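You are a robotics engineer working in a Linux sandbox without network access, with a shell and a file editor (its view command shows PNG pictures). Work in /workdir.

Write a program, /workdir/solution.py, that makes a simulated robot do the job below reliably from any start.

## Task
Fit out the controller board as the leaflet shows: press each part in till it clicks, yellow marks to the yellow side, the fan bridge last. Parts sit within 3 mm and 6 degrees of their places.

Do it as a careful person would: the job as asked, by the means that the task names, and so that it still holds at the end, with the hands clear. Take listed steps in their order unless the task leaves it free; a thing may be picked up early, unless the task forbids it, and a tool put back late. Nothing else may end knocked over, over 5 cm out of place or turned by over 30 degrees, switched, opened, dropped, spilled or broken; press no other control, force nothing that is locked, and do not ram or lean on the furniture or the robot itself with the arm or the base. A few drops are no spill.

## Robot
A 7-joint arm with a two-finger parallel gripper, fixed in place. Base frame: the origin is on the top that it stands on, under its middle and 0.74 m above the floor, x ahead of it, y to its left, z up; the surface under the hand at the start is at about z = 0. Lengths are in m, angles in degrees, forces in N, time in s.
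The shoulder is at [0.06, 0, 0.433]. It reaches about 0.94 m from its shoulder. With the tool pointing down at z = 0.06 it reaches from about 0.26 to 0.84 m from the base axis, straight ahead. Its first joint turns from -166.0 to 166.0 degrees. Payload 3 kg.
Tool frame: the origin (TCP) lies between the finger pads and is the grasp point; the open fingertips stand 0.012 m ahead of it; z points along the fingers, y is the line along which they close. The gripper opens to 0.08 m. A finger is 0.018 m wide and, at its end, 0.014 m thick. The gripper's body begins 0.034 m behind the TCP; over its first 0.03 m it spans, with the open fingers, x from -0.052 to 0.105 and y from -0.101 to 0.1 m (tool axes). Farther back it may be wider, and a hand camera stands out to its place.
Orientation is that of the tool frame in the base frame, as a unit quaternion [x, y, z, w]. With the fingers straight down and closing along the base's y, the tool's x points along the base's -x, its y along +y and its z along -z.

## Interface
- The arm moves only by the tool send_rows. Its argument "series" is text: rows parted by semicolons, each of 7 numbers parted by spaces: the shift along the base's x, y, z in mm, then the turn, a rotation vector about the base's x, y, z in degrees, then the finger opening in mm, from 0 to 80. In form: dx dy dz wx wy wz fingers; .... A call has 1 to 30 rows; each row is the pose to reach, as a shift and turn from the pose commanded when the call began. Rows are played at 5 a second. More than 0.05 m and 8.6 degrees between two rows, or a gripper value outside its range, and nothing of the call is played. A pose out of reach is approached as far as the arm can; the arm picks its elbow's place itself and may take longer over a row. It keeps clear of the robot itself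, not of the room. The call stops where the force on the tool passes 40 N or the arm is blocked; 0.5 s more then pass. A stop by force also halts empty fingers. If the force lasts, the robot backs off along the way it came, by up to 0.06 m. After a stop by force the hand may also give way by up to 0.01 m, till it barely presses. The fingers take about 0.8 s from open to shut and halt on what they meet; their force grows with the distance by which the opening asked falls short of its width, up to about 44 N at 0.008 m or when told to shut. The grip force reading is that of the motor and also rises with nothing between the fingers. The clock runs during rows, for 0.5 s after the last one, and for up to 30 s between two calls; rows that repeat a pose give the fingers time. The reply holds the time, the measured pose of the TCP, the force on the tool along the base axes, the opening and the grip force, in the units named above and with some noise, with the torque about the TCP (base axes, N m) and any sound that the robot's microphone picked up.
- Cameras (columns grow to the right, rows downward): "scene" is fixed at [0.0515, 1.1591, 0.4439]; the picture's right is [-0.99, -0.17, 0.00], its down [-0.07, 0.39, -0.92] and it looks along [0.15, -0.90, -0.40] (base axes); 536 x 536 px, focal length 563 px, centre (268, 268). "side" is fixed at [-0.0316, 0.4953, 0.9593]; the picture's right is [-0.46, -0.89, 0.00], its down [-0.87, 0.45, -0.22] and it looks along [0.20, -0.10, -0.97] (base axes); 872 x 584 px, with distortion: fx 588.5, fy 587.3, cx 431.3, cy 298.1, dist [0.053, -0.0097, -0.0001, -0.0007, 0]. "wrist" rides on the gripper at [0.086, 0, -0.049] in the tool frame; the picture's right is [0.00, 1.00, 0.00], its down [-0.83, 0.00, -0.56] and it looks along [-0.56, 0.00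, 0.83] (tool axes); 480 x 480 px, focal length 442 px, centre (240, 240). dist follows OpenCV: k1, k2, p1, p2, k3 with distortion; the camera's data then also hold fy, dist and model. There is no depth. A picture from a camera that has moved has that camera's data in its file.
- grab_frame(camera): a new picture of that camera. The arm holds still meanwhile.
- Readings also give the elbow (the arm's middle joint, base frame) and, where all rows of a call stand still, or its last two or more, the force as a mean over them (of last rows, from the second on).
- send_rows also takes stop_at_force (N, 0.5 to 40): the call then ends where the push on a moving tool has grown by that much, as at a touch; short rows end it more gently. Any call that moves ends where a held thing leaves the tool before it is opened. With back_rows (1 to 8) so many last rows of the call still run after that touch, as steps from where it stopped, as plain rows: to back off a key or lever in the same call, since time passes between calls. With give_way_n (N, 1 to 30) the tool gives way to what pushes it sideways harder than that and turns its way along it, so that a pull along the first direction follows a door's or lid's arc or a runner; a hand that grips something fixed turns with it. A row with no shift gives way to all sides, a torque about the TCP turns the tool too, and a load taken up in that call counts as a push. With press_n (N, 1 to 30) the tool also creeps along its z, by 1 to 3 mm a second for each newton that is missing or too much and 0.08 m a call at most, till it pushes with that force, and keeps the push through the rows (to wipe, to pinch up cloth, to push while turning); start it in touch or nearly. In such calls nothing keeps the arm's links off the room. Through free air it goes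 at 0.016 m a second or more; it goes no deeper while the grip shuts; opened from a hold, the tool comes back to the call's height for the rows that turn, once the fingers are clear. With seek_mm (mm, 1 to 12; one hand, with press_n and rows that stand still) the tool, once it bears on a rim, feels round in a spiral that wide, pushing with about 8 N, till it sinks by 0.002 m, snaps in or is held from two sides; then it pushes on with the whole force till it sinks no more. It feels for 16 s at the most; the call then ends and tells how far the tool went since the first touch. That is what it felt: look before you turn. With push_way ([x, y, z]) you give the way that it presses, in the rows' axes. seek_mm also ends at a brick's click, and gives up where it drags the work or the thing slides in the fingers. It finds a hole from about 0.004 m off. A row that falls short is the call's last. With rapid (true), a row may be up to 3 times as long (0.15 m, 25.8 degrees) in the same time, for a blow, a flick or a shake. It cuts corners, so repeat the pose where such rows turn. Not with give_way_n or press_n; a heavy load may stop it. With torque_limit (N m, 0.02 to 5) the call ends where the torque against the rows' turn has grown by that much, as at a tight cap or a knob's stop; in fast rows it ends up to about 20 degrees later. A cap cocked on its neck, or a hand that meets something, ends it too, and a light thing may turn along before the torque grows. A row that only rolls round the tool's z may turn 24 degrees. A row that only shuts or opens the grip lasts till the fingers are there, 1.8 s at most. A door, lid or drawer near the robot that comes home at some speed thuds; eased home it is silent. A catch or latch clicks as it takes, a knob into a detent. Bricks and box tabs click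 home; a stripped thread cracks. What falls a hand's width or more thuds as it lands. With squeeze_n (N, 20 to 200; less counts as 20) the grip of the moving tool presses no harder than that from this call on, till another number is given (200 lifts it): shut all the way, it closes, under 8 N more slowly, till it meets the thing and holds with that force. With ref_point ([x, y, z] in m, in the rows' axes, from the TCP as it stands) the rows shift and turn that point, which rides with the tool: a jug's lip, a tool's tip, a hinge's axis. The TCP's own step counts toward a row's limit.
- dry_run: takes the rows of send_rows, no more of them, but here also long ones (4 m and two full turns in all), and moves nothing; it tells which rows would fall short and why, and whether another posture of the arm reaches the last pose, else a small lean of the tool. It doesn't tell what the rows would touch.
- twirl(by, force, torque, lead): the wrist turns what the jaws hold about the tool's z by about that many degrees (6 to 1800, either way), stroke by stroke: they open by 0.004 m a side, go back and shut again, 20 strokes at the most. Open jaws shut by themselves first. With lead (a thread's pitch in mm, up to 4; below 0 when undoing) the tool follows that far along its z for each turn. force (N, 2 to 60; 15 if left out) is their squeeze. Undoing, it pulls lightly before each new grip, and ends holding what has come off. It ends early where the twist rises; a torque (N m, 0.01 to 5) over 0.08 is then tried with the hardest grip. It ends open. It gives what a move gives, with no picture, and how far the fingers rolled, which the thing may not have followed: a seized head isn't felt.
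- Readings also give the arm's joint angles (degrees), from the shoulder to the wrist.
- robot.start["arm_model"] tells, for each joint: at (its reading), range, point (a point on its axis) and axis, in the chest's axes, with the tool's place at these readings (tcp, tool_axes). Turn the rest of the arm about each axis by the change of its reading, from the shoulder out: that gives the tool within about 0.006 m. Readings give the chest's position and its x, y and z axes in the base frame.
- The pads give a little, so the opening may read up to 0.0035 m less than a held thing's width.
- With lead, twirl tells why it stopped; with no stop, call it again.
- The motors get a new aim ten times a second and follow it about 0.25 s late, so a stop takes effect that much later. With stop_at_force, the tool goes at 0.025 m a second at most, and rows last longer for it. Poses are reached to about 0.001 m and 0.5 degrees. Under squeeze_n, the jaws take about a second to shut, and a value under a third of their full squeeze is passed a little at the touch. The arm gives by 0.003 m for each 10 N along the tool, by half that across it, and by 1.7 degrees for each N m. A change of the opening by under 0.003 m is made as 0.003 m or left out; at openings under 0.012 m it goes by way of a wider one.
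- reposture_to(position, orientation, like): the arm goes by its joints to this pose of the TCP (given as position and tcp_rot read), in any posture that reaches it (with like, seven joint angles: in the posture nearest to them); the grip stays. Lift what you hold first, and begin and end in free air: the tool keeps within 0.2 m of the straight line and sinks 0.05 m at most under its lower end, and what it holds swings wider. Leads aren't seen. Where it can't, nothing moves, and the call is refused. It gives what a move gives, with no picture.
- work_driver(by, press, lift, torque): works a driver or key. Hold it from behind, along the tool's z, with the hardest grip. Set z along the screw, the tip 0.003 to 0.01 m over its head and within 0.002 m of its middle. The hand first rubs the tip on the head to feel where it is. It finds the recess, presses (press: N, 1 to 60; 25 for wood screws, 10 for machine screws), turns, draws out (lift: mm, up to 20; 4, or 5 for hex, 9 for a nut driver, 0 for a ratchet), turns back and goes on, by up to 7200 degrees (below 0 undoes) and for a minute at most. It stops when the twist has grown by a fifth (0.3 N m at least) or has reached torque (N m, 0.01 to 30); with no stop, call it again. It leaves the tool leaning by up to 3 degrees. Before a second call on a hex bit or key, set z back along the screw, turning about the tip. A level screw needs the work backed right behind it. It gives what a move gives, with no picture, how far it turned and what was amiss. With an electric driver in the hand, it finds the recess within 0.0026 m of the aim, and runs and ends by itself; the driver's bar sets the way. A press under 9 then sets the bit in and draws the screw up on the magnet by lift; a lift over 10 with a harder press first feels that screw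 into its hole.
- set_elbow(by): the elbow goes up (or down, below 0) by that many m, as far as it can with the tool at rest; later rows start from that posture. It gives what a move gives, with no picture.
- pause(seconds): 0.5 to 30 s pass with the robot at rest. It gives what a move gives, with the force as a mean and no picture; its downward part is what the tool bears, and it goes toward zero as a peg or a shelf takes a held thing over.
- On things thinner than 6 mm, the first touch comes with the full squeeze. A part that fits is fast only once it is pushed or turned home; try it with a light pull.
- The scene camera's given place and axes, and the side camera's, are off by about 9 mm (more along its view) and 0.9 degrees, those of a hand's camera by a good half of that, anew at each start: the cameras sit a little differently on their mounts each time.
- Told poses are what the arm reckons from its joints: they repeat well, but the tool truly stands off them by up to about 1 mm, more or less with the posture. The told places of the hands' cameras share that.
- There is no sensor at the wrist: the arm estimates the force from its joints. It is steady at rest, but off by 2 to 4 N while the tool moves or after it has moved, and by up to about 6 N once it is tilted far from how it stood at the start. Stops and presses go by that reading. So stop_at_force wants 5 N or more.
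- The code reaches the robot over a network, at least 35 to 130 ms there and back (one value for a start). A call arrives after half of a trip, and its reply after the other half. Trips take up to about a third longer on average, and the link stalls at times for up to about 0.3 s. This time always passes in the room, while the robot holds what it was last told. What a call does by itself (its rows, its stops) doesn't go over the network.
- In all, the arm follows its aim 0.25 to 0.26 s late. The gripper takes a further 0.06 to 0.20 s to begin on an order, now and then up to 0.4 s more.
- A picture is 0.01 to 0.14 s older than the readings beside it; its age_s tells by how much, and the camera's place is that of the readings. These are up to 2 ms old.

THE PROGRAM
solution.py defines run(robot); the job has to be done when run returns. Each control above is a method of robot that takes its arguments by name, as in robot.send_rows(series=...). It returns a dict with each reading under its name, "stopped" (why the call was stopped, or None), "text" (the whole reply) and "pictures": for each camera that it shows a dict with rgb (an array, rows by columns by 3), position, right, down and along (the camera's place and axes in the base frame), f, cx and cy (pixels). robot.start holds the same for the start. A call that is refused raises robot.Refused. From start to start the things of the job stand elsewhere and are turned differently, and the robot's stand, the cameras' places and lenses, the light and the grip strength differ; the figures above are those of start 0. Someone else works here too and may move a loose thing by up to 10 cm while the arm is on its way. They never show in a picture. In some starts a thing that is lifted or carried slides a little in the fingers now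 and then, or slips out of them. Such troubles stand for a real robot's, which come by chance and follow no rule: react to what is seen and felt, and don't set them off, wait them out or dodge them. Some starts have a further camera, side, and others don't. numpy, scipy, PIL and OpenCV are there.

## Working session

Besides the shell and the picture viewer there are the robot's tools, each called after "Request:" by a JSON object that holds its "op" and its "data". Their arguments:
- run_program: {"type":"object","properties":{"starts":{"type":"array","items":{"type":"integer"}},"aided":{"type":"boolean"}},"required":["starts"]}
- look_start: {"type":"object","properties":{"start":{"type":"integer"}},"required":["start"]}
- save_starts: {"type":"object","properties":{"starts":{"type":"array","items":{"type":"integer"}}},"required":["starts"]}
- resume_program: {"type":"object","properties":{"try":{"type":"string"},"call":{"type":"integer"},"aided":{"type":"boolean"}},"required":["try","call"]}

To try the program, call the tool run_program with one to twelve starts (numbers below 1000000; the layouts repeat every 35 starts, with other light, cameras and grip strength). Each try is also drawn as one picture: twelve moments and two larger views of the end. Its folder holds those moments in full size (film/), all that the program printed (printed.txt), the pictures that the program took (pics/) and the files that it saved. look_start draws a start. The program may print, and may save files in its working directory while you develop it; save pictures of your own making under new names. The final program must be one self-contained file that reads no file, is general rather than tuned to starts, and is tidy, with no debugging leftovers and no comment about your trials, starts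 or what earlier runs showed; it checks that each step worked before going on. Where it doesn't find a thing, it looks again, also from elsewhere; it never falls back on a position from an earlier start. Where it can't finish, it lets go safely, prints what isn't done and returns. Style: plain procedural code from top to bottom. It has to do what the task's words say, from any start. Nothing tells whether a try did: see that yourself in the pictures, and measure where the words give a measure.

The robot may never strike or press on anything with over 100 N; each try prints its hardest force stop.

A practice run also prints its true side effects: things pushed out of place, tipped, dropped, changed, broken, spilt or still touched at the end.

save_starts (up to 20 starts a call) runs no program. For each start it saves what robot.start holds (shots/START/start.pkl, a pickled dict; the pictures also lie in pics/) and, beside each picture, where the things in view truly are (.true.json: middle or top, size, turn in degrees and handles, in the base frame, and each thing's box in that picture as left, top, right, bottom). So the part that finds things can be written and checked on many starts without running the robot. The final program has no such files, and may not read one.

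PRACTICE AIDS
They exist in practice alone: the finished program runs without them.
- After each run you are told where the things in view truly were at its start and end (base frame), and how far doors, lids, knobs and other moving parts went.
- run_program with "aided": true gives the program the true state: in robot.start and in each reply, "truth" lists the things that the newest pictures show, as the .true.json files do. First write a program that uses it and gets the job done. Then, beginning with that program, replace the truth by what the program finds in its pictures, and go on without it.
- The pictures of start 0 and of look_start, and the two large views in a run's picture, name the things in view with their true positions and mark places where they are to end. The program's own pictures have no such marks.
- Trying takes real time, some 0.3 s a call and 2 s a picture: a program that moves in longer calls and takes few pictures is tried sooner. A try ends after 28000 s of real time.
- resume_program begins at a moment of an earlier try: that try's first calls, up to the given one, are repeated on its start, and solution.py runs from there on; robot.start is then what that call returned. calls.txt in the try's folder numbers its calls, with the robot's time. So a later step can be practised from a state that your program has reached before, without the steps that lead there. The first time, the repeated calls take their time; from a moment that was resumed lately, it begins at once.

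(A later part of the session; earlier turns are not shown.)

```bash
cd /workdir; cat src/s5_pictures.py src/s6_colours.py
```

```text
# ------------------------------------------------------------------------------------- taking pictures, finding the board

BOARD = make_model(board_boxes(), 2.5)


def read_picture(shot):
    axes = Rotation.from_matrix(np.array([shot['right'], shot['down'], shot['along']]).T).as_matrix()
    tool = pose(axes @ CAMERA[:3, :3].T, tool_now()[:3, 3])
    picture = Record(tool=tool, told=tool @ CAMERA, focal=shot['f'], centre=np.array([shot['cx'], shot['cy']]) - 0.5,
                     image=cv2.GaussianBlur(shot['rgb'].astype(np.float32), (0, 0), 0.7),
                     hidden=np.zeros(shot['rgb'].shape[:2], np.uint8), evidence=None, relief=None)
    paint(picture.hidden, picture, apply(seen_from(picture, tool), box_corners(fingers(opening_now()))), 1)
    picture.hidden = cv2.dilate(picture.hidden, np.ones((9, 9)), borderValue=1)
    return picture


def take_picture():
    return read_picture(world.robot.grab_frame(camera='wrist')['pictures']['wrist'])


def look_at(point, distances, taken=(), apart=30, tilts=(34, 17, 0, 50), headings=np.arange(0, 360, 20), slant=1.0):
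    """A picture of a point from a pose that is quickly reached, looks down steeply (as far as slant asks for that) and
    looks in another direction than the pictures already taken. None if there is no such pose."""
    distance, tilt, heading = grid(distances, tilts, headings)
    poses = pose(position=point) @ tool_pose(heading, tilt) @ pose(CAMERA[:3, :3]) @ shift(z=-distance) @ invert(CAMERA)
    sight = (poses @ CAMERA)[:, :3, 2]
    cost = 3 * slant * abs(tilt - tilts[0]) + 2 * abs(distance - distances[0])
    for picture in taken:
        cost = cost + 12 * np.maximum(0, apart - np.degrees(np.arccos(np.clip(sight @ picture.told[:3, 2], -1, 1))))
    clear = clearance(poses, hand(80), obstacles(), 12) >= 12
    poses, cost = poses[clear], cost[clear]
    able, joints = reachable(poses)
    cost = cost + abs(joints - joints_now()).max(1, initial=0) + 2 * np.maximum(0, abs(joints[:, 2]) - 15)
    for index in np.nonzero(able)[0][np.argsort(cost[able])][:9:2]:
        if travel(poses[index], 80):
            return take_picture()
    return None


def on_level(picture, pixels, height):
    """Where the rays through these pixels meet a level plane."""
    camera = camera_of(picture)
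    rays = np.c_[(pixels - picture.centre) / picture.focal, np.ones(len(pixels))] @ camera[:3, :3].T
    return camera[:3, 3] + rays * (height - camera[2, 3]) / np.minimum(rays[:, 2:], -0.05)


def green_patches(picture):
    """Large green patches as they would lie at the controller's height: middle, heading and sizes, largest first."""
    red, green, blue = np.moveaxis(cv2.blur(picture.image, (3, 3)) + 8, 2, 0)
    mask = ((green > 1.2 * red) & (green > 1.03 * blue)).astype(np.uint8)
    outlines = cv2.findContours(cv2.morphologyEx(mask, cv2.MORPH_CLOSE, np.ones((5, 5))), cv2.RETR_EXTERNAL,
                                cv2.CHAIN_APPROX_SIMPLE)[0]
    patches = []
    for outline in sorted(outlines, key=cv2.contourArea, reverse=True)[:4]:
        middle, size, heading = cv2.minAreaRect(on_level(picture, outline[:, 0], PCB_TOP)[:, :2].astype(np.float32))
        if min(size) > 30 and 250 < length(middle) < 900:
            patches.append(Record(middle=np.r_[middle, 0], heading=heading + 90 * (size[1] > size[0]),
                                  misfit=abs(max(size) - 204) + abs(min(size) - 126)))
    return sorted(patches, key=lambda patch: patch.misfit)


def board_in(picture, guess, radius=24):
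    """The board's pose as this one picture shows it, and the quality of the fit."""
    guess = slide_onto_edges(BOARD, picture, guess, radius)
    return fit_edges(BOARD, [picture], guess, [6, 6, 6, 1, 1, 1.5], [4, 3, 2, 1.5, 1])


def find_board():
    """Looks down from high up, ever farther to both sides, till the controller is recognised. Gives that picture."""
    start = np.degrees(np.arctan2(*tool_now()[1::-1, 3]))
    move(shift(z=max(0, 340 - tool_now()[2, 3])) @ tool_now())
    bearings = np.clip(start, -60, 60) + np.array([0, 40, -40, 80, -80, 120, -120])
    for radius, bearing in zip(*grid((480, 620), bearings[abs(bearings) < 130])):
        picture = look_at(turn([0, 0, bearing]) @ [radius, 0, 0], (480,), tilts=(34, 25), slant=5)
        for _ in range(3):
            patches = green_patches(picture) if picture else []
            if not patches:
                break
            if patches[0].misfit < 25:
                fits = [board_in(picture, pose(turn([0, 0, patches[0].heading + way]), patches[0].middle), 10)
                        for way in (0, 180)]
                frame, quality = max(fits, key=lambda fit: fit[1])
                if quality > 0.25:
                    world.board = frame
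                    return picture
            if length((patches[0].middle - picture.told[:3, 3])[:2]) < 30:
                break
            picture = look_at(patches[0].middle, (480,), tilts=(34, 25), slant=5)
    return None


def calibrate(picture, matches):
    """Adds a picture of the board to those matched so far, and finds from them all how the camera really sits on the
    hand and where the board lies."""
    frame, quality = board_in(picture, world.board)
    if quality < 0.2:
        return
    matches.append(match_edges(BOARD, picture, seen_from(picture, frame), 1))
    level = pose(turn([0, 0, turn_vector(world.board)[2]]), world.board[:3, 3] * [1, 1, 0])
    values = np.r_[world.camera_error[:3, 3], turn_vector(world.camera_error), np.zeros(6)]
    for reach in (40, 20, 8, 3, 1.5, 1):
        values, _ = solve(matches, lambda v: [invert(m.picture.told @ nudge(v)) @ level @ nudge(v[6:]) for m in matches],
                          values, [6, 6, 6, 0.6, 0.6, 0.6, 20, 20, 0.3, 0.05, 0.05, 3], reach)
    world.camera_error, world.board = nudge(values), level @ nudge(values[6:])


def board_solids():
    limits = [item.limits for item in board_boxes() if item.colour not in ('black', 'yellow', 'label')]
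    return solids(limits, world.board)


def overview():
    """Overlapping pictures of the kit and the table round it, from its nearer end on."""
    points = apply(world.board, [(x, 20, 0) for x in (-330, -200, -70, 60, 190, 300)])
    if length(points[-1] - tool_now()[:3, 3]) < length(points[0] - tool_now()[:3, 3]):
        points = points[::-1]
    headings = turn_vector(world.board)[2] + np.array([0, 90, 180, 270, 20, 70, 110, 160, 200, 250, 290, 340])
    pictures = [look_at(point, (400, 360, 320), tilts=(34, 22, 46, 10), headings=headings, slant=3) for point in points]
    return [picture for picture in pictures if picture]


def learn_scene():
    """Finds the board and calibrates the camera on it. Gives the pictures of the overview, or None."""
    matches, picture = [], find_board()
    if not picture:
        return None
    calibrate(picture, matches)
    world.furniture = [board_solids(), leaflet_solids(world.board @ shift(y=150), 320)]
    pictures, close = overview(), []
    for _ in range(3):
        picture = look_at(apply(world.board, (0, 0, PCB_TOP)), (210,), close, 55, tilts=(0,))
        close += [picture] if picture else []
    for picture in pictures + close:
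        calibrate(picture, matches)
    world.furniture[0] = board_solids()
    return pictures if len(matches) > 3 else None


def leaflet_solids(foot, half_width):
    return solids([(-half_width, half_width, 0, 200, 0, 285)], foot @ spin(-19))


# ------------------------------------------------------------------------------------------------ evidence of colours

EDGE = COLOUR_NAMES.index('paper') + 1
VIVID = slice(COLOUR_NAMES.index('yellow'))
GREYS = slice(COLOUR_NAMES.index('white'), EDGE)
STAND_AND_SHADOW = joined(STAND, solids([(-208, 151, -146, 226, 0, 60)]))


def expected_colours(picture):
    """The colour that each pixel would have without the loose parts."""
    labels = np.full(picture.hidden.shape, COLOUR_NAMES.index('table'), np.uint8)
    for corners, colour in zip(apply(seen_from(picture, world.board), BOARD.corners), BOARD.colours):
        paint(labels, picture, [corners], int(colour))
    return labels


def is_ground(labels):
    return (labels == COLOUR_NAMES.index('kit')) | (labels == COLOUR_NAMES.index('table'))


def learn_white(pictures):
    kit = [picture.image[(expected_colours(picture) == COLOUR_NAMES.index('kit')) & (picture.hidden == 0)]
           for picture in pictures]
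    world.white = np.median(np.vstack(kit), 0).astype(np.float32)


def colour_likelihoods(picture, labels):
    """The log likelihood of each colour at each pixel, with soft shadows evened out."""
    logs = np.log(picture.image / world.white + 0.06)
    red, blue, light = logs[..., 0] - logs[..., 1], logs[..., 2] - logs[..., 1], logs.mean(2)
    ground = is_ground(labels) & (picture.hidden == 0) & (abs(red + 0.04) < 0.11) & (abs(blue - 0.07) < 0.14)
    shade = np.zeros_like(light)
    for tolerance in (0.8, 0.4, 0.25):
        weights = (ground & (abs(light - shade) < tolerance)).astype(np.float32)
        total, count = (cv2.blur(cv2.blur(values, (99, 99)), (99, 99)) for values in (weights * light, weights))
        shade = (total + 0.01 * total.sum() / (count.sum() + 1)) / (count + 0.01)
    maps = []
    for red_0, blue_0, red_1, blue_1, scatter, mean, spread in COLOURS.values():
        way_red, way_blue = red_1 - red_0, blue_1 - blue_0
        span = (way_red ** 2 + way_blue ** 2) ** 0.5
        share = np.clip(((red - red_0) * way_red + (blue - blue_0) * way_blue) / span ** 2, 0, 1)
        miss = ((red - red_0 - share * way_red) ** 2 + (blue - blue_0 - share * way_blue) ** 2) / scatter ** 2
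        miss += ((light - shade - mean) / spread) ** 2
        maps.append(-4 * np.log1p(miss / 6) - float(np.log(scatter * (2.5 * scatter + span) * spread)))
    return np.array(maps)


def evidence_of(picture):
    """For each colour of the parts, how much better than the empty scene it explains each pixel (-50 to 50). One more
    layer tells of edges that the empty scene doesn't have."""
    if picture.evidence is None:
        paint(picture.hidden, picture, apply(invert(camera_of(picture)), box_corners(STAND_AND_SHADOW)), 1)
        labels = expected_colours(picture)
        maps = colour_likelihoods(picture, labels)
        empty, near = maps.max(0) - 2.5, np.ones((5, 5))
        for colour in np.unique(labels):
            empty = np.where(cv2.dilate((labels == colour).astype(np.uint8), near), np.maximum(empty, maps[colour]), empty)
        evidence = np.clip(20 * (maps[:EDGE] - empty), -50, 50)
        evidence[VIVID] = [cv2.erode(layer, np.ones((3, 3))) for layer in evidence[VIVID]]
        plain = is_ground(labels) & (cv2.dilate(labels, near) == cv2.erode(labels, near))
        evidence[GREYS] = np.where(plain, evidence[GREYS], np.minimum(evidence[GREYS], 0))
        slope = sum(cv2.Sobel(picture.image, cv2.CV_32F, *order, scale=0.125) ** 2 for order in ((1, 0), (0, 1))).sum(2)
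        slope = cv2.GaussianBlur(slope / (slope + (0.025 * length(picture.image) + 2) ** 2), (0, 0), 0.8)
        picture.evidence = (np.concatenate([evidence, [(70 * slope - 20) * np.where(plain, 1, 0.3)]])
                            * (picture.hidden == 0)).astype(np.int8)
    return picture.evidence


def layer_at(picture, layer, points):
    """The values of a picture's layer at points of the base frame; zero where they are out of view."""
    pixels = project(picture, apply(invert(camera_of(picture)), points))
    column, row = np.moveaxis(np.clip(pixels + 0.5, 0, len(layer) - 1).astype(int), -1, 0)
    return layer[row, column] * (picture.hidden[row, column] == 0)


def find_leaflet(pictures):
    """The middle of the leaflet's foot: paper shows just above that line, and none before or beside it."""
    along = np.arange(-200, 201, 20)
    points = [(x, y, max(0, 2.9 * y), np.sign(y)) for x in along for y in (-14, -4, 1.5, 3)]
    points = np.array(points + [(side * x, y, 2.9 * y, -1) for side in (-1, 1) for x in (220, 240, 270) for y in (1, 6)])
    paper = [np.clip(evidence_of(picture)[COLOUR_NAMES.index('paper')], -15, 30) for picture in pictures]
    foot = world.board @ shift(y=195)
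    for size in (1, 0.25):
        x, y, heading = grid(np.arange(-200, 201, 40) * size, np.arange(-75, 76, 5) * size, np.arange(-18, 19, 2) * size)
        feet = foot @ shift(x, y) @ spin(z=heading)
        values = sum(layer_at(picture, layer, apply(feet, points[:, :3])) @ points[:, 3]
                     for picture, layer in zip(pictures, paper))
        foot = feet[(values - 0.3 * abs(x) * size).argmax()]
    return foot if values.max() > 600 else None


def cloth_solids(pictures):
    """Low boxes wherever the pictures agree on something large and blue."""
    x, y = grid(np.arange(-640, 641, 20), np.arange(-300, 301, 20))
    votes, points = np.zeros(len(x)), apply(world.board, np.c_[x, y, np.full(len(x), 15)])
    for picture in pictures:
        blue = (evidence_of(picture)[COLOUR_NAMES.index('blue')] > 10).astype(np.uint8)
        votes += layer_at(picture, 3.0 * cv2.morphologyEx(blue, cv2.MORPH_OPEN, np.ones((30, 30))) - 2, points)
    return solids([(u - 10, u + 10, v - 10, v + 10, 0, 32) for u, v in zip(x[votes > 0], y[votes > 0])], world.board)
```

```bash
cd /workdir; cat src/s7_search.py
```

```text
# ------------------------------------------------------------------------------------------------- finding the parts

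SIGHTS = sphere_points(260)
RANDOM = np.random.default_rng(0)


def skin(kind, sight):
    """Samples of the faces and edges that show from one direction: point, evidence layer and weight of each."""
    model, faces, edges = kind.model, 110, 70
    eye = pose(frame_along(-sight), kind.middle + 12 * kind.radius * sight)
    corners = apply(invert(eye), kind.corners)
    low, high = corners[:, :2].min(0) * 1.08, corners[:, :2].max(0) * 1.08
    spots = low + (high - low) * (np.arange(6 * faces)[:, None] * [0.754878, 0.56984] % 1)
    rays = np.c_[spots / (12 * kind.radius), np.ones(len(spots))] @ eye[:3, :3].T
    depths, boxes, _ = cast(model, eye[:3, 3], rays)
    hits = np.resize(np.nonzero(boxes >= 0)[0], faces)
    area = np.prod(high - low) * (boxes >= 0).mean()
    canvas = Record(focal=36 * kind.radius, centre=400, relief=None, hidden=np.zeros((800, 800), np.uint8))
    shown = visible_edges(model, canvas, invert(eye))[0]
    picks = shown[np.linspace(0, len(shown) - 1, edges).astype(int)]
    return np.r_[np.c_[eye[:3, 3] + depths[hits, None] * rays[hits], model.colours[boxes[hits]], [area / faces] * faces],
                 np.c_[model.edges[picks], [EDGE] * edges, [0.3 * area / edges] * edges]]


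def prepare_kinds():
    for name, kind in KINDS.items():
        kind.name, kind.model = name, make_model(kind.boxes, 2.5 if name == 'fan bridge' else 1.2)
        kind.corners = box_corners(solids(kind.body + kind.pins)).reshape(-1, 3)
        kind.middle = (kind.corners.min(0) + kind.corners.max(0)) / 2
        kind.radius = float(length(kind.corners - kind.middle).max())
        kind.skins = np.array([skin(kind, sight) for sight in SIGHTS], np.float32)
        kind.rests = np.array([np.eye(4), spin(180)] + [spin(y=-tilt) @ spin(z=way) for tilts, ways in (
            (kind.sides, (90, -90)), (kind.ends, (0, 180))) for tilt in tilts for way in ways])
        kind.turns = np.concatenate([all_round(kind.rests, 6), all_round(invert(pose(frame_along(sphere_points(110)))), 20)])
        kind.grips = None


def all_round(frames, step):
    return (spin(z=np.arange(0, 360, step))[:, None] @ frames).reshape(-1, 4, 4)


def blot_out(view, part):
    frames, halves = part_solids(part)
    paint(view.relief, view, apply(invert(camera_of(view)), box_corners((frames, halves + 1))), 999)


def among(picture, parts, boxes=slice(None)):
    """The picture with a relief: at each pixel, the height below which these parts or the board's boxes hide things."""
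    evidence_of(picture)
    view = Record(**{**vars(picture), 'relief': np.full(picture.hidden.shape, -3, np.float32)})
    for corners, low, high in zip(apply(seen_from(picture, world.board), BOARD.corners[boxes]), BOARD.low, BOARD.high):
        paint(view.relief, view, [corners], (low[2] + high[2]) / 2 - 2)
        paint(view.relief, view, [corners[1::2]], high[2] - 1)
    for part in parts:
        blot_out(view, part)
    return view


def skins_seen(kind, seen):
    return kind.skins[((invert(seen)[:, :3, 3] - kind.middle) @ SIGHTS.T).argmax(1)]


def merits(kind, poses, pictures):
    """How well the pictures bear out each pose: the mean over the pictures of evidence times area."""
    total = np.zeros(len(poses))
    for picture in pictures:
        seen = seen_from(picture, poses).astype(np.float32)
        samples, evidence, camera = skins_seen(kind, seen), evidence_of(picture), camera_of(picture).astype(np.float32)
        points = samples[..., :3] @ np.swapaxes(seen[:, :3, :3], 1, 2) + seen[:, None, :3, 3]
        column, row = np.clip(project(picture, points) + 0.5, 0, evidence.shape[1] - 1).astype(np.int32).T
        shown = (points @ camera[2, :3] + camera[2, 3]).T > picture.relief[row, column]
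        total += (evidence[samples[..., 3].T.astype(np.int32), row, column] * samples[..., 4].T * shown).sum(0)
    return total / 50 / len(pictures)


def support_heights(point):
    """The least and the greatest height at which a thing near this point can rest."""
    x, y, _ = apply(invert(world.board), point)
    near = ((BOARD.low[:, :2] - 14 < (x, y)) & (BOARD.high[:, :2] + 14 > (x, y))).all(1)
    return KIT_TOP * (abs(x) < 280 and abs(y - 10) < 90), BOARD.high[near, 2].max(initial=0)


def guesses_at(kind, spot):
    """Poses of a part, turned every way and resting on something, that put its colour on a spot of a picture."""
    camera, (floor, ceiling) = camera_of(spot.picture), support_heights(spot.point)
    turns = pose(position=spot.point) @ kind.turns
    samples = skins_seen(kind, seen_from(spot.picture, turns))
    weights = np.isin(samples[..., 3], spot.layers) * samples[..., 4]
    if kind.radius > 50 and spot.area < 2600:
        weights = weights * (samples[..., 0] > 0)
    shows = weights.sum(1) > 0.3 * min(spot.area, weights.sum(1).max())
    turns = kind.turns[shows]
    anchors = (samples[shows, :, :3] * weights[shows, :, None]).sum(1) / weights[shows].sum(1)[:, None]
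    turns = turns @ pose(position=-anchors)
    bottom, ray = apply(turns, kind.corners)[..., 2].min(1, initial=0), spot.point - camera[:3, 3]
    levels = sorted({floor, min(ceiling, KIT_TOP), ceiling if ceiling > HOLDER_TOP else floor})
    return np.concatenate([pose(position=camera[:3, 3] + ray * (level - bottom - camera[2, 3])[:, None] / ray[2]) @ turns
                           for level in levels])


def distinct(kind, poses, values, count, apart):
    """The best poses whose corners lie that far from each other's."""
    corners, chosen, values = apply(poses, kind.corners[:8]), [], values.copy()
    while len(chosen) < count and values.max() > -np.inf:
        chosen.append(values.argmax())
        values[length(corners - corners[chosen[-1]]).mean(1) < apart] = -np.inf
    return poses[chosen]


def search(kind, guesses, pictures, count):
    """Improves the best guesses by ever smaller random steps. Gives the poses and their merits, best first."""
    floor, ceiling = support_heights(apply(guesses[0], kind.middle))
    centre = pose(position=kind.middle)

    def judged(poses):
        bottom = apply(poses, kind.corners)[..., 2].min(1)
        astray = np.maximum(0, abs(bottom - np.clip(bottom, floor - 1, ceiling)) - 2)
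        return merits(kind, poses, pictures) - 0.2 * kind.radius * astray ** 2

    poses = distinct(kind, guesses, judged(guesses), 3 * count, 0.3 * kind.radius)
    for size in (2, 1.6, 1.3, 1, 0.8, 0.6, 0.45, 0.3):
        steps = RANDOM.normal(size=(len(poses), 50, 6)) * size * np.repeat([0.7, 65 / kind.radius], 3)
        steps[:, 0] = 0
        trials = poses[:, None] @ centre @ nudge(steps) @ invert(centre)
        values = judged(trials.reshape(-1, 4, 4)).reshape(len(poses), -1)
        poses = distinct(kind, trials[np.arange(len(poses)), values.argmax(1)], values.max(1),
                         count * (2 if size > 1 else 1), 0.3 * kind.radius)
    return poses, judged(poses)


def showing(pictures, point, margin):
    """The pictures in which a point shows with some room round it."""
    chosen = []
    for picture in pictures:
        at = apply(invert(camera_of(picture)), point)
        column, row = np.clip(project(picture, at + margin * CORNERS), 0, len(picture.hidden) - 1).astype(int).T
        chosen += [picture] if at[2] > 50 and not picture.hidden[row, column].any() else []
    return chosen


def spots_in(picture, colours):
    """Patches of the given colours in a picture: where they lie and how large they are."""
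    layers = [COLOUR_NAMES.index(colour) for colour in colours]
    mask = ((evidence_of(picture)[layers].max(0) > 22) & (picture.relief < 999)).astype(np.uint8)
    mask = cv2.morphologyEx(cv2.morphologyEx(mask, cv2.MORPH_OPEN, np.ones((2, 2))), cv2.MORPH_CLOSE, np.ones((4, 4)))
    _, _, stats, middles = cv2.connectedComponentsWithStats(mask)
    points = on_level(picture, middles[1:], 18)
    areas = stats[1:, 4] * (apply(invert(camera_of(picture)), points)[:, 2] / picture.focal) ** 2
    return [Record(picture=picture, point=point, area=area, layers=layers) for point, area in zip(points, areas)]


def likely_spots(pictures, kind, colours):
    """One spot for each place where the colours could belong to such a part, the largest first."""
    least, most = (500, 9000) if kind.radius > 50 else (8, 800)
    spots = [spot for picture in pictures for spot in spots_in(picture, colours) if least < spot.area < most]
    chosen = []
    for spot in sorted(spots, key=lambda spot: -spot.area):
        if all(length(spot.point - other.point) > 0.9 * kind.radius for other in chosen):
            chosen.append(spot)
    return chosen


def middle_of(part):
    return apply(part.pose, part.kind.middle)


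def new_part(kind, poses, merit, views):
    """A part at the first of these poses. It is sure once it has been seen closely."""
    return Record(kind=kind, pose=poses[0], others=poses, merit=merit, views=views, sure=False, seated=False)


def candidates(kind, pictures, colours, allowed, count):
    """The best pose of such a part at each allowed spot of the colours."""
    found = []
    for spot in [spot for spot in likely_spots(pictures, kind, colours) if allowed(spot.point)][:count]:
        views, guesses = showing(pictures, spot.point, 6)[:4] or [spot.picture], guesses_at(kind, spot)
        if len(guesses):
            poses, values = search(kind, guesses, views, 3)
            found.append(new_part(kind, poses, values[0], views))
    return found


def relay_in_holder(pictures, allowed):
    """The relay has its holder's colour, so there it's known by its edges alone."""
    kind, frame = KINDS['relay'], world.board @ shift(*[place[1:] for place in HOLDERS if place[0] == 'relay'][0], HOLDER_TOP)
    views = showing(pictures, frame[:3, 3], 12)
    if not views or not allowed(frame[:3, 3]):
        return []
    frame, quality = fit_edges(kind.model, views, frame, [0.7, 0.7, 0.3, 1, 1, 1], [2, 1.5, 1])
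    note('  holder q %.2f' % quality) #D
    return [new_part(kind, frame[None], 600 * quality, views)] if quality > 0.17 else []


def on_table(point):
    """Whether a point lies where parts may lie: near the kit and before the leaflet."""
    x, y, _ = apply(invert(world.board), point)
    along, behind, _ = apply(invert(world.leaflet), point)
    return abs(x) < 540 and -300 < y < 300 and (behind < 5 or abs(along) > 240)


def overlap(part, blocks):
    """How deep the part's body reaches into these boxes."""
    body = solids(part.kind.body)
    return -min(clearance(part.pose[None], (body[0][i:i + 1], body[1][i:i + 1]), blocks, 0)[0] for i in range(len(body[0])))


def identify(pictures, names, known, allowed):
    """The parts of the named kinds that show beside the known ones. Those with a strong colour come first; what is left
    of yellow, gold and grey may then be a radio, a relay or a driver on its head."""
    vivid = [(name, [KINDS[name].sign]) for name in KINDS if KINDS[name].sign in COLOUR_NAMES[VIVID]]
    faint = [(name, ['yellow', 'gold']) for name in ('radio', 'relay', 'blue driver', 'red driver')]
    parts, views = [], [among(picture, known) for picture in pictures]
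    for searches in (vivid, faint + [('relay', ['slate'])]):
        found = [part for name, colours in searches if name in names
                 for part in candidates(KINDS[name], views, colours, allowed, 10)]
        for part in sorted(found, key=lambda part: -part.merit):
            blocks = joined(world.furniture[0], *map(part_solids, known + parts))
            if merits(part.kind, part.pose[None], part.views)[0] > max(10, part.merit / 2) and (
                    part.merit > 80 or overlap(part, blocks) < 4):
                parts.append(part)
                for view in views:
                    blot_out(view, part)
    return parts + (relay_in_holder(views, allowed) if 'relay' in names else [])


def settle(part):
    """Where a part is about in one of its resting poses, makes that exact."""
    kind, middle = part.kind, middle_of(part)
    up = kind.rests[(kind.rests[:, 2, :3] @ part.pose[2, :3]).argmax(), 2, :3]
    swing_by = np.degrees(np.cross(part.pose[:3, :3] @ up, [0, 0, 1]))
    rested = pose(turn(swing_by), middle) @ pose(position=-middle) @ part.pose
    bottom = apply(rested, kind.corners)[:, 2].min()
    gap = bottom - KIT_TOP * (bottom > KIT_TOP / 2)
    if length(swing_by) < 7 and (abs(gap) < 3 or up[2] > 0.99):
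        part.pose = shift(z=-gap * (abs(gap) < 3 and (up[2] < 0.99 or kind.tipping is not None))) @ rested


def sharpen(part, views):
    """Fits the best poses of a part to the edges in close pictures and keeps the one that agrees best."""
    kind, reach = part.kind, [6, 4] * (part.kind.radius > 50) + [3, 2, 1.5, 1]
    fits = [fit_edges(kind.model, views, frame, [2, 2, 2, 6, 6, 6], reach, pose(position=kind.middle))
            for frame in [*part.others, part.pose @ spin(z=180)]]
    poses, qualities = map(np.array, zip(*fits))
    values = merits(kind, poses, views)
    best = (values + 30 * kind.radius * qualities).argmax()
    part.pose, part.merit = poses[best], values[best]
    part.sure = len(views) > 1 and qualities[best] > (0.12 if part.merit > 90 else 0.19)
    note('  seen', kind.name, where(part.pose), 'merit', values.round(), qualities.round(2), '' if part.sure else 'UNSURE') #D
    keep(views, part, 'seen') #D
    settle(part)


def others_than(part):
    return [other for other in world.parts if other is not part]


def wanted_kinds():
    """The kinds of which some part hasn't been seen closely yet."""
    names = [step[0] for step in STEPS]
    return {name for name in names if names.count(name) > sum(part.seated for part in world.parts if part.kind.name == name)
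            } - {part.kind.name for part in world.parts if part.sure and part.kind.radius > 50}


def survey(pictures):
    """Finds the loose parts roughly. Those that have been seen closely are kept if they still show in their places."""
    for part in [part for part in world.parts if not part.seated]:
        views = [among(picture, []) for picture in showing(pictures, middle_of(part), 6)]
        if views and (not part.sure or merits(part.kind, part.pose[None], views)[0] < 20):
            world.parts.remove(part)
    for part in identify(pictures, wanted_kinds(), world.parts, on_table):
        part.views = None
        world.parts.append(part)
        note('  rough', part.kind.name, where(part.pose), round(part.merit)) #D


def inspect(part):
    """Looks closely at a part from two sides, and finds it and its neighbours anew."""
    point, pictures, large = middle_of(part), [], part.kind.radius > 50
    for _ in range(2):
        picture = look_at(point, (270, 240, 300) if large else (150, 180, 220), pictures, 35, (34, 20, 48, 6, -8, 60))
        pictures += [picture] if picture else []
    world.parts = [other for other in others_than(part) if other.seated or other.kind.radius > 50
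                   or length(middle_of(other) - point) > 40 or len(showing(pictures, middle_of(other), 8)) < 2]
    known = [middle_of(other) for other in world.parts]

    def allowed(at):
        return on_table(at) and length((at - point)[:2]) < (110 if large else 55) and all(
            length(at - other) > 12 for other in known)

    for new in identify(pictures, wanted_kinds(), world.parts, allowed):
        sharpen(new, [among(picture, world.parts) for picture in showing(pictures, middle_of(new), 4) or pictures])
        new.views = None
        if new.sure or new.merit > 60:
            world.parts.append(new)


def track(part, view, turned, shifts, pivot, spread):
    """Finds a part near its expected pose in one picture, trying each of the turned poses with each of the shifts and
    then fitting edges about the pivot. Gives the pose and the quality of the fit."""
    kind, field, trials, values = part.kind, edge_field(view), [], []

    def worth(poses, edges):
        moved = length(apply(poses, kind.middle) - middle_of(part)) / 1.2
        angle = np.minimum(angle_between(poses, part.pose), 10) * kind.radius / 70
        return merits(kind, poses, [view]) + kind.radius * (30 * edges - 0.7 * np.log1p(moved ** 2 + angle ** 2))

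    for frame in turned:
        trials.append(pose(position=shifts) @ frame)
        index, _, normals = visible_edges(kind.model, view, seen_from(view, frame))
        pixels = project(view, apply(seen_from(view, trials[-1]), kind.model.edges[index]))
        column, row = np.clip(pixels + 0.5, 0, len(field) - 1).astype(int).transpose(2, 0, 1)
        values.append(worth(trials[-1], (field[row, column] * edge_weights(normals)).sum((1, 2)) / (len(index) + 10)))
    guesses = [part.pose, *distinct(kind, np.concatenate(trials), np.concatenate(values), 4, 1.5)]
    fits = [fit_edges(kind.model, [view], guess, spread, [2, 1.5, 1], invert(guess) @ pivot) for guess in guesses]
    poses, qualities = map(np.array, zip(*fits))
    best = worth(poses, qualities).argmax()
    TRACKED[:] = worth(poses, qualities).round(), qualities.round(2) #D
    return poses[best], qualities[best]
```

```bash
cd /workdir; cat src/s8_plans.py src/s9_actions.py
```

```text
# ----------------------------------------------------------------------------------------------------------- planning

def grips_on(kind, limits, axis, cost):
    """Tool poses in the part's frame that hold a box of it along one axis, each with a cost."""
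    low, high = np.reshape(limits, (3, 2)).T
    closing, down = np.eye(3)[axis], np.array([0, 1, 0] if axis == 2 else [0, 0, -1])
    width, size = (high - low)[axis], (high - low) * (1 - closing)
    middle = pose(np.array([np.cross(closing, down), closing, down]).T, (low + high) / 2)
    turns = (middle @ spin(z=[0, 180])[:, None] @ spin(y=np.arange(-180, 180, 3))).reshape(-1, 4, 4)
    face = (low + high) / 2 + size * (np.arange(100)[:, None] * [0.819173, 0.671044, 0.5497] % 1 - 0.5)
    across, _, along = np.moveaxis(apply(invert(turns), face), 2, 0)
    depth, side = grid(np.arange(3, 20, 1.1), np.linspace(-1, 1, 9))
    x, z = side * (across.max(1, keepdims=True) + 2), along.min(1, keepdims=True) + depth - 12
    covered = (abs(across[:, None] - x[..., None]) < 9) & (abs(along[:, None] - z[..., None] - 2.5) < 9.5)
    area = covered.mean(2) * np.prod(size + closing)
    which, spot = np.nonzero(area > 12)
    poses = turns[which] @ shift(x[which, spot], 0, z[which, spot])
    free = clearance(poses, hand(width + 3), solids(kind.body + kind.pins), 2) > 1.3
    cost = cost + 40 / np.sqrt(area[which, spot]) + 0.05 * abs(x[which, spot])
    return Record(width=width, axis=axis, turns=turns, which=which[free], poses=poses[free], cost=cost[free])


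def grips(kind):
    if kind.grips is None:
        whole = np.c_[kind.corners.min(0), kind.corners.max(0)]
        if kind.radius > 50:
            faces = [(kind.body[0], 0, 0), (kind.body[0], 1, 2), ((30, 45, -9, 9, 9, 13), 1, 4),
                     ((-45, -30, -9, 9, 9, 13), 1, 4)]
        else:
            faces = [(limits, axis, axis + index) for index, limits in enumerate(kind.body) for axis in (0, 1)]
            faces.append((kind.body[0][:4] + tuple(whole[2]), 2, 7))
        kind.grips = [grips_on(kind, *face) for face in faces]
    return kind.grips


def cost_of_room(tools, opening, blocks):
    """A cost that grows as the hand comes close to things, and is infinite where it would touch them."""
    tips, body = clearance(tools, fingers(opening), blocks, 2), np.zeros(len(tools))
    body[tips > 0.3] = clearance(tools[tips > 0.3], HAND_BODY, blocks, 8)
    return np.where(body > 2, 1.2 * (2 - tips) + 0.6 * (8 - body) + 0.02 * (180 - tilt_of(tools)), np.inf)


def cost_of_reach(tools):
    """A cost that grows with awkward postures and near the robot's own body, and is infinite out of reach."""
    able, joints = reachable(tools)
    spare = np.minimum(joints - world.arm.range[:, 0], world.arm.range[:, 1] - joints)
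    cost = 0.06 * np.maximum(0, abs(joints[:, 2]) - 10) + 0.15 * np.maximum(0, 14 - spare).sum(1)
    return np.where(able, cost + 0.15 * (30 - clearance(tools, HAND_BODY, STAND, 30)), np.inf)


def lowest(frames, body):
    """The height of the lowest corner of a body in each frame."""
    return (frames[..., 2, :3] @ box_corners(body).reshape(-1, 3).T).min(-1) + frames[..., 2, 3]


def hover(tools):
    """The pose from which the tool comes in, and where the camera sees what the fingers are about to take."""
    return shift(z=22) @ tools @ shift(z=-22)


def picks(part):
    """The grips that can be taken where the part lies, in groups of the same width and opening. Where the faces lean,
    the hand may also lean less than they do."""
    blocks, groups, middle = obstacles(part), [], pose(position=middle_of(part))
    for grip in grips(part.kind):
        closing = part.pose[:3, grip.axis]
        slope = np.degrees(np.arcsin(np.clip(closing[2], -1, 1)))
        hinge = np.cross(closing, [0, 0, -1]) * np.sign(slope) / max(np.hypot(*closing[:2]), 1e-6)
        for ease in {0, min(abs(slope), 25) * (abs(slope) > 6)} if abs(slope) < 55 else []:
            frame = middle @ pose(turn(ease * hinge)) @ invert(middle) @ part.pose
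            reach = np.full(len(grip.turns), np.inf)
            steep = tilt_of(frame @ grip.turns) > 112
            reach[steep] = cost_of_reach(hover(frame @ grip.turns[steep] @ shift(z=-12)))
            index = np.nonzero(reach[grip.which] < np.inf)[0]
            index = index[lowest(frame @ grip.poses[index], hand(grip.width)) > 0]
            for spare, extra in ((10, 0), (5, 3)):
                opening = max(13, grip.width + spare + 0.25 * ease)
                cost = cost_of_room(frame @ grip.poses[index], opening, blocks) + extra + 0.15 * ease
                free = index[cost < np.inf]
                groups.append(Record(width=grip.width, opening=opening, frame=frame, poses=grip.poses[free],
                                     cost=cost[cost < np.inf] + grip.cost[free] + reach[grip.which[free]]))
                index = index[cost == np.inf]
    return [group for group in groups if len(group.poses)]


def kit_places(part, next_tools):
    """Free places on the kit, turned every way, from which the hand can take the part again in the given ways."""
    size = part.kind.radius
    x, y, heading = grid(np.arange(-282, 283, 12), np.arange(-86, 107, 12), np.arange(0, 360, 15))
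    places = world.board @ shift(x, y, KIT_TOP) @ spin(z=heading)
    blocks = obstacles(part)
    plot = solids([(-24, 24, -size - 4, size + 4, 2, 30) if size > 50 else (-17, 17, -17, 17, 2, 30)])
    places = places[clearance(places, plot, blocks, 1) > 0]
    places = places[RANDOM.permutation(len(places))[:2500]]
    cost = 0.004 * length(places[:, :3, 3] - middle_of(part))
    for tool in next_tools:
        cost = cost + cost_of_room(places @ tool, 52 if size > 50 else 38, blocks)
    places, cost = places[cost < np.inf], cost[cost < np.inf]
    cost = cost + cost_of_reach(places @ next_tools[0])
    return places[cost < np.inf], cost[cost < np.inf]


def set_down(kind, turns):
    """The turned poses moved so that the part's middle is over the origin and its lowest corner is at zero."""
    middles = apply(turns, kind.middle)
    return shift(-middles[:, 0], -middles[:, 1], -apply(turns, kind.corners)[..., 2].min(1)) @ turns


def slots(kind, points):
    """The poses of a part in slots at these points of the board."""
    return world.board @ (pose(position=points)[:, None] @ spin(z=[0, 180])).reshape(-1, 4, 4)


def goals(part, seat, clearing):
    """What can be done with a part, the most useful first: purpose, places with their costs, and poses at a place."""
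    kind, tilt, level = part.kind, tilt_of(part.pose), np.eye(4)[None]
    if not clearing and (kind.tipping is None and not kind.keyed or tilt < 40):
        places = slots(kind, [seat])[:1 if kind.keyed else 2]
        yield 'seat', places, np.zeros(len(places)), level
    if kind.tipping and (tilt > 10 or clearing):
        lean, way = grid(np.linspace(-1, 1, 5) * kind.tipping, (0, 90))
        yield ('stand', *kit_places(part, shift(z=26) @ tool_pose(np.array([0, 90]), 0)),
               set_down(kind, spin(y=lean) @ spin(z=way)))
    points = [(x, y + row, HOLDER_TOP) for name, x, y in HOLDERS for row in SOCKETS[name][5]
              if name == kind.name or 'fuse' in kind.name and SOCKETS[name][4] < 3]
    if kind.tipping is None and tilt > 10 and points:
        places = slots(kind, points)
        yield 'stow', places, cost_of_room(places @ shift(z=18) @ tool_pose(90, 0), 32, obstacles(part)), level
    tilts = tilt_of(kind.rests).round()
    for rest in sorted(set(tilts[(tilts > 0) & (tilts < max(tilt + 20, 110))] // 20)) if tilt > 10 else []:
        turns = set_down(kind, kind.rests[tilts // 20 == rest])
        height = max(16.5, apply(turns[0], kind.middle)[2] + 6)
        yield ('lay', *kit_places(part, (shift(z=height) @ tool_pose(0, min(54, tilt_of(turns[0]))))[None]), turns)


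def pairings(part, group, purpose, places, place_cost, turns, blocks):
    """The best ways to take the part by a grip of the group and bring it to a place."""
    grip, way = grid(np.arange(len(group.poses)), np.arange(len(turns)))
    tools, slotted = turns[way] @ group.poses[grip], purpose in ('seat', 'stow')
    tips, body = lowest(tools, fingers(group.width)), lowest(tools, HAND_BODY)
    cost = group.cost[grip] + (0.12 * (180 - tilt_of(tools)) if slotted else 0.3 * np.maximum(0, 6 - body)
                               + 1.2 * np.maximum(0, 2 - tips) + 0.3 * tilt_of(turns[way]) * (purpose == 'stand'))
    fit = (tilt_of(tools) > 115) & (slotted | (tips > 0.3) & (body > -9))
    best = np.nonzero(fit)[0][np.argsort(cost[fit])][:6000 if slotted else 250]
    pair, place = grid(best, np.nonzero(place_cost < np.inf)[0])
    some = RANDOM.permutation(len(pair))[:6000]
    pair, place = pair[some], place[some]
    total = cost[pair] + place_cost[place] + cost_of_room(places[place] @ tools[pair], group.width + 4, blocks)
    some = np.argsort(total)[:min(400, (total < np.inf).sum())]
    pair, place = pair[some], place[some]
    total = total[some] + cost_of_reach(hover(places[place] @ tools[pair]))
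    return [Record(part=part, purpose=purpose, cost=total[i], width=group.width, opening=group.opening,
                   pick=group.frame @ group.poses[grip[pair[i]]], place=places[place[i]] @ tools[pair[i]],
                   grip=group.poses[grip[pair[i]]], goal=places[place[i]] @ turns[way[pair[i]]])
            for i in np.nonzero(total < np.inf)[0]]


def alike(first, second):
    return angle_between(first, second) < 7 and length((first - second)[:3, 3]) < 25


def plans(part, groups, seat, clearing=False):
    """Moves that bring the part nearer to its seat, or only out of the way: the best first, and no two alike."""
    blocks = obstacles(part)
    for purpose, places, place_cost, turns in goals(part, seat, clearing) if groups else []:
        found, tried = [plan for group in groups for plan in pairings(part, group, purpose, places, place_cost, turns, blocks)], []
        for plan in sorted(found, key=lambda plan: plan.cost):
            if len(tried) < 12 and not any(alike(plan.pick, other.pick) and alike(plan.place, other.place) for other in tried):
                tried.append(plan)
                ways = [straight(plan.place, hover(plan.place), 12), shift(z=[0, 18]) @ plan.place]
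                ways += [] if world.held else [straight(plan.pick, hover(plan.pick), 12), shift(z=[0, 18]) @ plan.pick]
                gaps = [clearance(way, hand(opening), blocks, 2).min()
                        for way, opening in zip(ways, (plan.width + 4, plan.width, plan.opening, plan.width))]
                if min(gaps) > 0 and reachable(np.concatenate(ways))[0].all():
                    yield plan


# ------------------------------------------------------------------------------------------------- handling the parts

def opening_now():
    return 1000 * world.reply['gripper_width']


def go_exactly(target):
    for _ in range(3):
        move(target, 12)
        if length((target - tool_now())[:3, 3]) < 0.35:
            break


def lower(depth, force, step=1.0):
    """Goes straight down by that depth or till the force grows. True if something was felt."""
    move(shift(z=-depth) @ tool_now(), step, stop_at_force=force)
    note('    lower %.1f' % depth, 'z %.2f' % tool_now()[2, 3], np.round(world.reply['ft_force'], 0), bool(world.reply['stopped']), 'snap' * ('snap' in world.reply['text'])) #D
    return bool(world.reply['stopped'])


def still_there(part):
    """Checks in a new picture that the part lies as expected, and corrects its place. None if it doesn't, else how far
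    it had to be turned."""
    kind, view, middle = part.kind, among(take_picture(), others_than(part)), pose(position=middle_of(part))
    x, y, heading = grid(np.arange(-5, 6), np.arange(-5, 6), np.arange(-12, 13, 6) * 15 / kind.radius)
    twins = part.pose @ spin(z=[0, 180][:1 + kind.keyed])
    trials = ((middle @ shift(x, y) @ spin(z=heading) @ invert(middle))[:, None] @ twins).reshape(-1, 4, 4)
    values = merits(kind, trials, [view]) - (2 * np.hypot(x, y)[:, None] + [0, 15][:len(twins)]).ravel()
    guess = trials[values.argmax()]
    frame, quality = fit_edges(kind.model, [view], guess, [1.5, 1.5, 0.1, 0.3, 0.3, 4], [3, 2, 1.5, 1], invert(guess) @ middle)
    merit = merits(kind, frame[None], [view])[0]
    rivals = candidates(kind, [view], [kind.sign], lambda point: length(point - middle[:3, 3]) < 25, 1)
    note('  check', where(frame), 'moved', (frame - part.pose)[:3, 3].round(1), angle_between(frame, part.pose).round(), 'q %.2f m %.0f' % (quality, merit), [round(r.merit) for r in rivals]) #D
    keep([view], Record(kind=kind, pose=frame), 'check') #D
    if quality < 0.1 or merit < 0.6 * max([rival.merit for rival in rivals] + [0]) - 30:
        return None
    turned, part.pose = angle_between(frame, part.pose), frame
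    return turned


def pick_up(plan):
    """Takes the part by the planned grip and lifts it a little. False if it isn't in the hand then."""
    part, offset = plan.part, invert(plan.part.pose) @ plan.pick
    turned = still_there(part) if travel(hover(plan.pick), plan.opening) else None
    part.sure = turned is not None
    if turned is None or turned > 30:
        return False
    target = part.pose @ offset
    if clearance(target[None], hand(plan.opening), obstacles(part), 2)[0] < -0.5:
        return False
    floor = apply(part.pose, part.kind.corners)[:, 2].min()
    room = lowest(target, fingers(plan.opening)) - floor
    part.sure = False
    if not move(shift(z=3) @ target, 8, stop_at_force=12):
        note('  bumped', world.reply['stopped'], (tool_now() - target)[:3, 3].round(1)) #D
        move(hover(target))
        return False
    go_exactly(shift(z=2) @ target)
    if lower(4 + room if 0 < room < 1.5 else 2, 6, 0.7):
        move(shift(z=0.6) @ tool_now())
    in_hand = invert(pose(tool_now()[:3, :3], [*tool_now()[:2, 3], target[2, 3] if room < 1.5 else tool_now()[2, 3]]))
    width = set_fingers(0)
    note('  grip %.1f of %.1f' % (width, plan.width), 'room %.1f' % room, 'off', (tool_now() - target)[:3, 3].round(1)) #D
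    if abs(width + 0.8 - plan.width) > 2.5:
        set_fingers(max(plan.opening, width + 5))
        move(hover(target), 10)
        return False
    part.in_hand = invert(plan.grip)
    part.in_hand[[0, 2], 3] += ((in_hand @ target)[:3, 3])[[0, 2]]
    world.held = part
    move(shift(z=18) @ tool_now(), 6)
    return holding(plan)


def holding(plan):
    return abs(opening_now() + 0.8 - plan.width) < 3


def look_in_hand():
    """Measures in a new picture how the part sits between the fingers. Gives the picture, or None if it isn't seen."""
    part, picture, pads = world.held, take_picture(), shift(z=8)
    kind, view, tool = part.kind, among(picture, []), tool_now()
    x, z, angle = grid(np.arange(-6, 7), np.arange(-6, 7), np.arange(-28, 29, 4))
    trials = tool @ pads @ shift(x, 0, z) @ spin(y=angle) @ invert(pads) @ part.in_hand
    values = merits(kind, trials, [view])
    penalty = 0.02 * values.max() * np.sqrt(x ** 2 + z ** 2 + (angle / 4) ** 2)
    fits = [fit_edges(kind.model, [view], guess, [0.7, 0.5, 0.7, 0.7, 3, 0.7], [4, 3, 2, 1.5, 1], invert(guess) @ tool @ pads)
            for guess in (tool @ part.in_hand, trials[(values - penalty).argmax()])]
    frame, quality = fits[int(fits[1][1] > 1.25 * fits[0][1])]
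    d = invert(tool) @ frame @ invert(part.in_hand); note('  in hand', (apply(d, (0, 0, 8)) - (0, 0, 8)).round(1), turn_vector(d).round(1), 'q %.2f %.2f m %.0f' % (fits[0][1], fits[1][1], values.max())) #D
    keep([view], Record(kind=kind, pose=frame), 'hand') #D
    part.pose, part.in_hand = frame, invert(tool) @ frame
    return picture if quality > 0.08 else None


def board_near(picture, goal):
    """How the board's pose has to be corrected to agree with this picture near a place on it."""
    view = among(picture, world.parts, slice(0))
    guess = slide_onto_edges(BOARD, view, world.board, 10)
    frame, quality = fit_edges(BOARD, [view], guess, [2, 2, 1.5, 0.3, 0.3, 0.4], [5, 3, 2, 1.5, 1], invert(world.board) @ goal)
    d = invert(goal) @ frame @ invert(world.board) @ goal; note('  board', d[:3, 3].round(1), turn_vector(d).round(1), 'q %.2f' % quality) #D
    keep([view], Record(kind=Record(model=BOARD, middle=apply(invert(world.board), goal[:3, 3]), radius=25, name='board'), pose=frame), 'board') #D
    return frame @ invert(world.board) if quality > 0.12 else np.eye(4)


def let_go(plan):
    part = world.held
    part.pose, world.held = tool_now() @ part.in_hand, None
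    set_fingers(max(13, plan.width + 5))
    move(hover(tool_now()), 10)


def put_down(plan):
    """Lowers the part onto the kit till it touches, and leaves it there."""
    part = world.held
    go_exactly(shift(z=3) @ plan.goal @ invert(part.in_hand))
    if lower(6, 6, 0.7):
        move(shift(z=0.4) @ tool_now())
    let_go(plan)
    if plan.purpose == 'stand':
        part.pose = pose(turn([0, 0, turn_vector(part.pose)[2]]), [*part.pose[:2, 3], KIT_TOP - part.kind.corners[:, 2].min()])
    settle(part)
    part.sure = True


def press_down(limit):
    """Presses down step by step till a click is heard (True) or the force reaches the limit, then eases off."""
    start, rest, asked, clicked = tool_now(), world.reply['ft_force'][2], 0, False
    while not clicked and asked < 30 and world.reply['ft_force'][2] - rest < limit and (start - tool_now())[2, 3] < 14:
        if not move(shift(z=-2) @ tool_now(), 1.01):
            return 'snap' in world.reply['text']
        asked, clicked = asked + 2, 'snap' in world.reply['text']
        note('    press', (tool_now() - start)[:3, 3].round(1), np.round(world.reply['ft_force'], 0), round(opening_now(), 1), 'snap' * clicked) #D
    move(shift(z=asked - (start - tool_now())[2, 3]) @ tool_now())
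    return clicked


def insert(plan):
    part, depth = world.held, -world.held.kind.corners[:, 2].min()
    go_exactly(shift(z=depth + 4) @ plan.goal @ invert(part.in_hand))
    for aside in (0, 0, 0.9, -0.9):
        picture = look_in_hand()
        if not picture:
            return False
        goal = board_near(picture, plan.goal) @ plan.goal
        go_exactly(shift(z=depth + 1.5) @ goal @ shift(y=aside) @ invert(part.in_hand))
        note('  above', (invert(goal) @ tool_now() @ part.in_hand)[:3, 3].round(1), depth) #D
        clicked = press_down(32 if plan.purpose == 'seat' else 8)
        height = (tool_now() @ part.in_hand - goal)[2, 3]
        note('  pressed to %.1f' % height, clicked, 'width %.1f' % opening_now()) #D
        if clicked or plan.purpose == 'stow' and height < depth - 2.5:
            let_go(plan)
            part.pose, part.sure, part.seated = plan.goal, True, clicked
            return True
        move(shift(z=depth + 4 - height) @ tool_now())
    return False


def carry_out(plan, seat):
    """Picks the part up and brings it to the planned place."""
    part = plan.part
    note('plan', part.kind.name, describe(plan), 't=%.0f' % world.reply['time_s']) #D
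    if pick_up(plan) and travel(shift(z=18) @ plan.place) and holding(plan):
        if plan.purpose in ('seat', 'stow'):
            if insert(plan):
                return
        elif look_in_hand():
            put_down(plan)
            return
    if world.held:
        raise RuntimeError('stuck') #D


def fit(name, seat):
    """Brings a part of this kind into its seat, in as many moves as it takes."""
    for _ in range(8):
        loose = [part for part in world.parts if part.kind.name == name and not part.seated]
        if not loose:
            return False
        part = max(loose, key=lambda part: (part.sure, part.merit))
        if not part.sure:
            inspect(part)
            continue
        plan = next(plans(part, picks(part), seat), None)
        if not plan:
            return False
        carry_out(plan, seat)
        if part.seated:
            return True
    return False


def run(robot):
    connect(robot)
    prepare_kinds()
    pictures = learn_scene()
    learn_white(pictures)
    world.leaflet = find_leaflet(pictures)
    world.furniture = [board_solids(), leaflet_solids(world.leaflet, 215), cloth_solids(pictures)]
    dump(pictures) #D
    survey(pictures)
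    for name, *seat in STEPS:
        if not fit(name, seat):
            print('Not done:', name)
```

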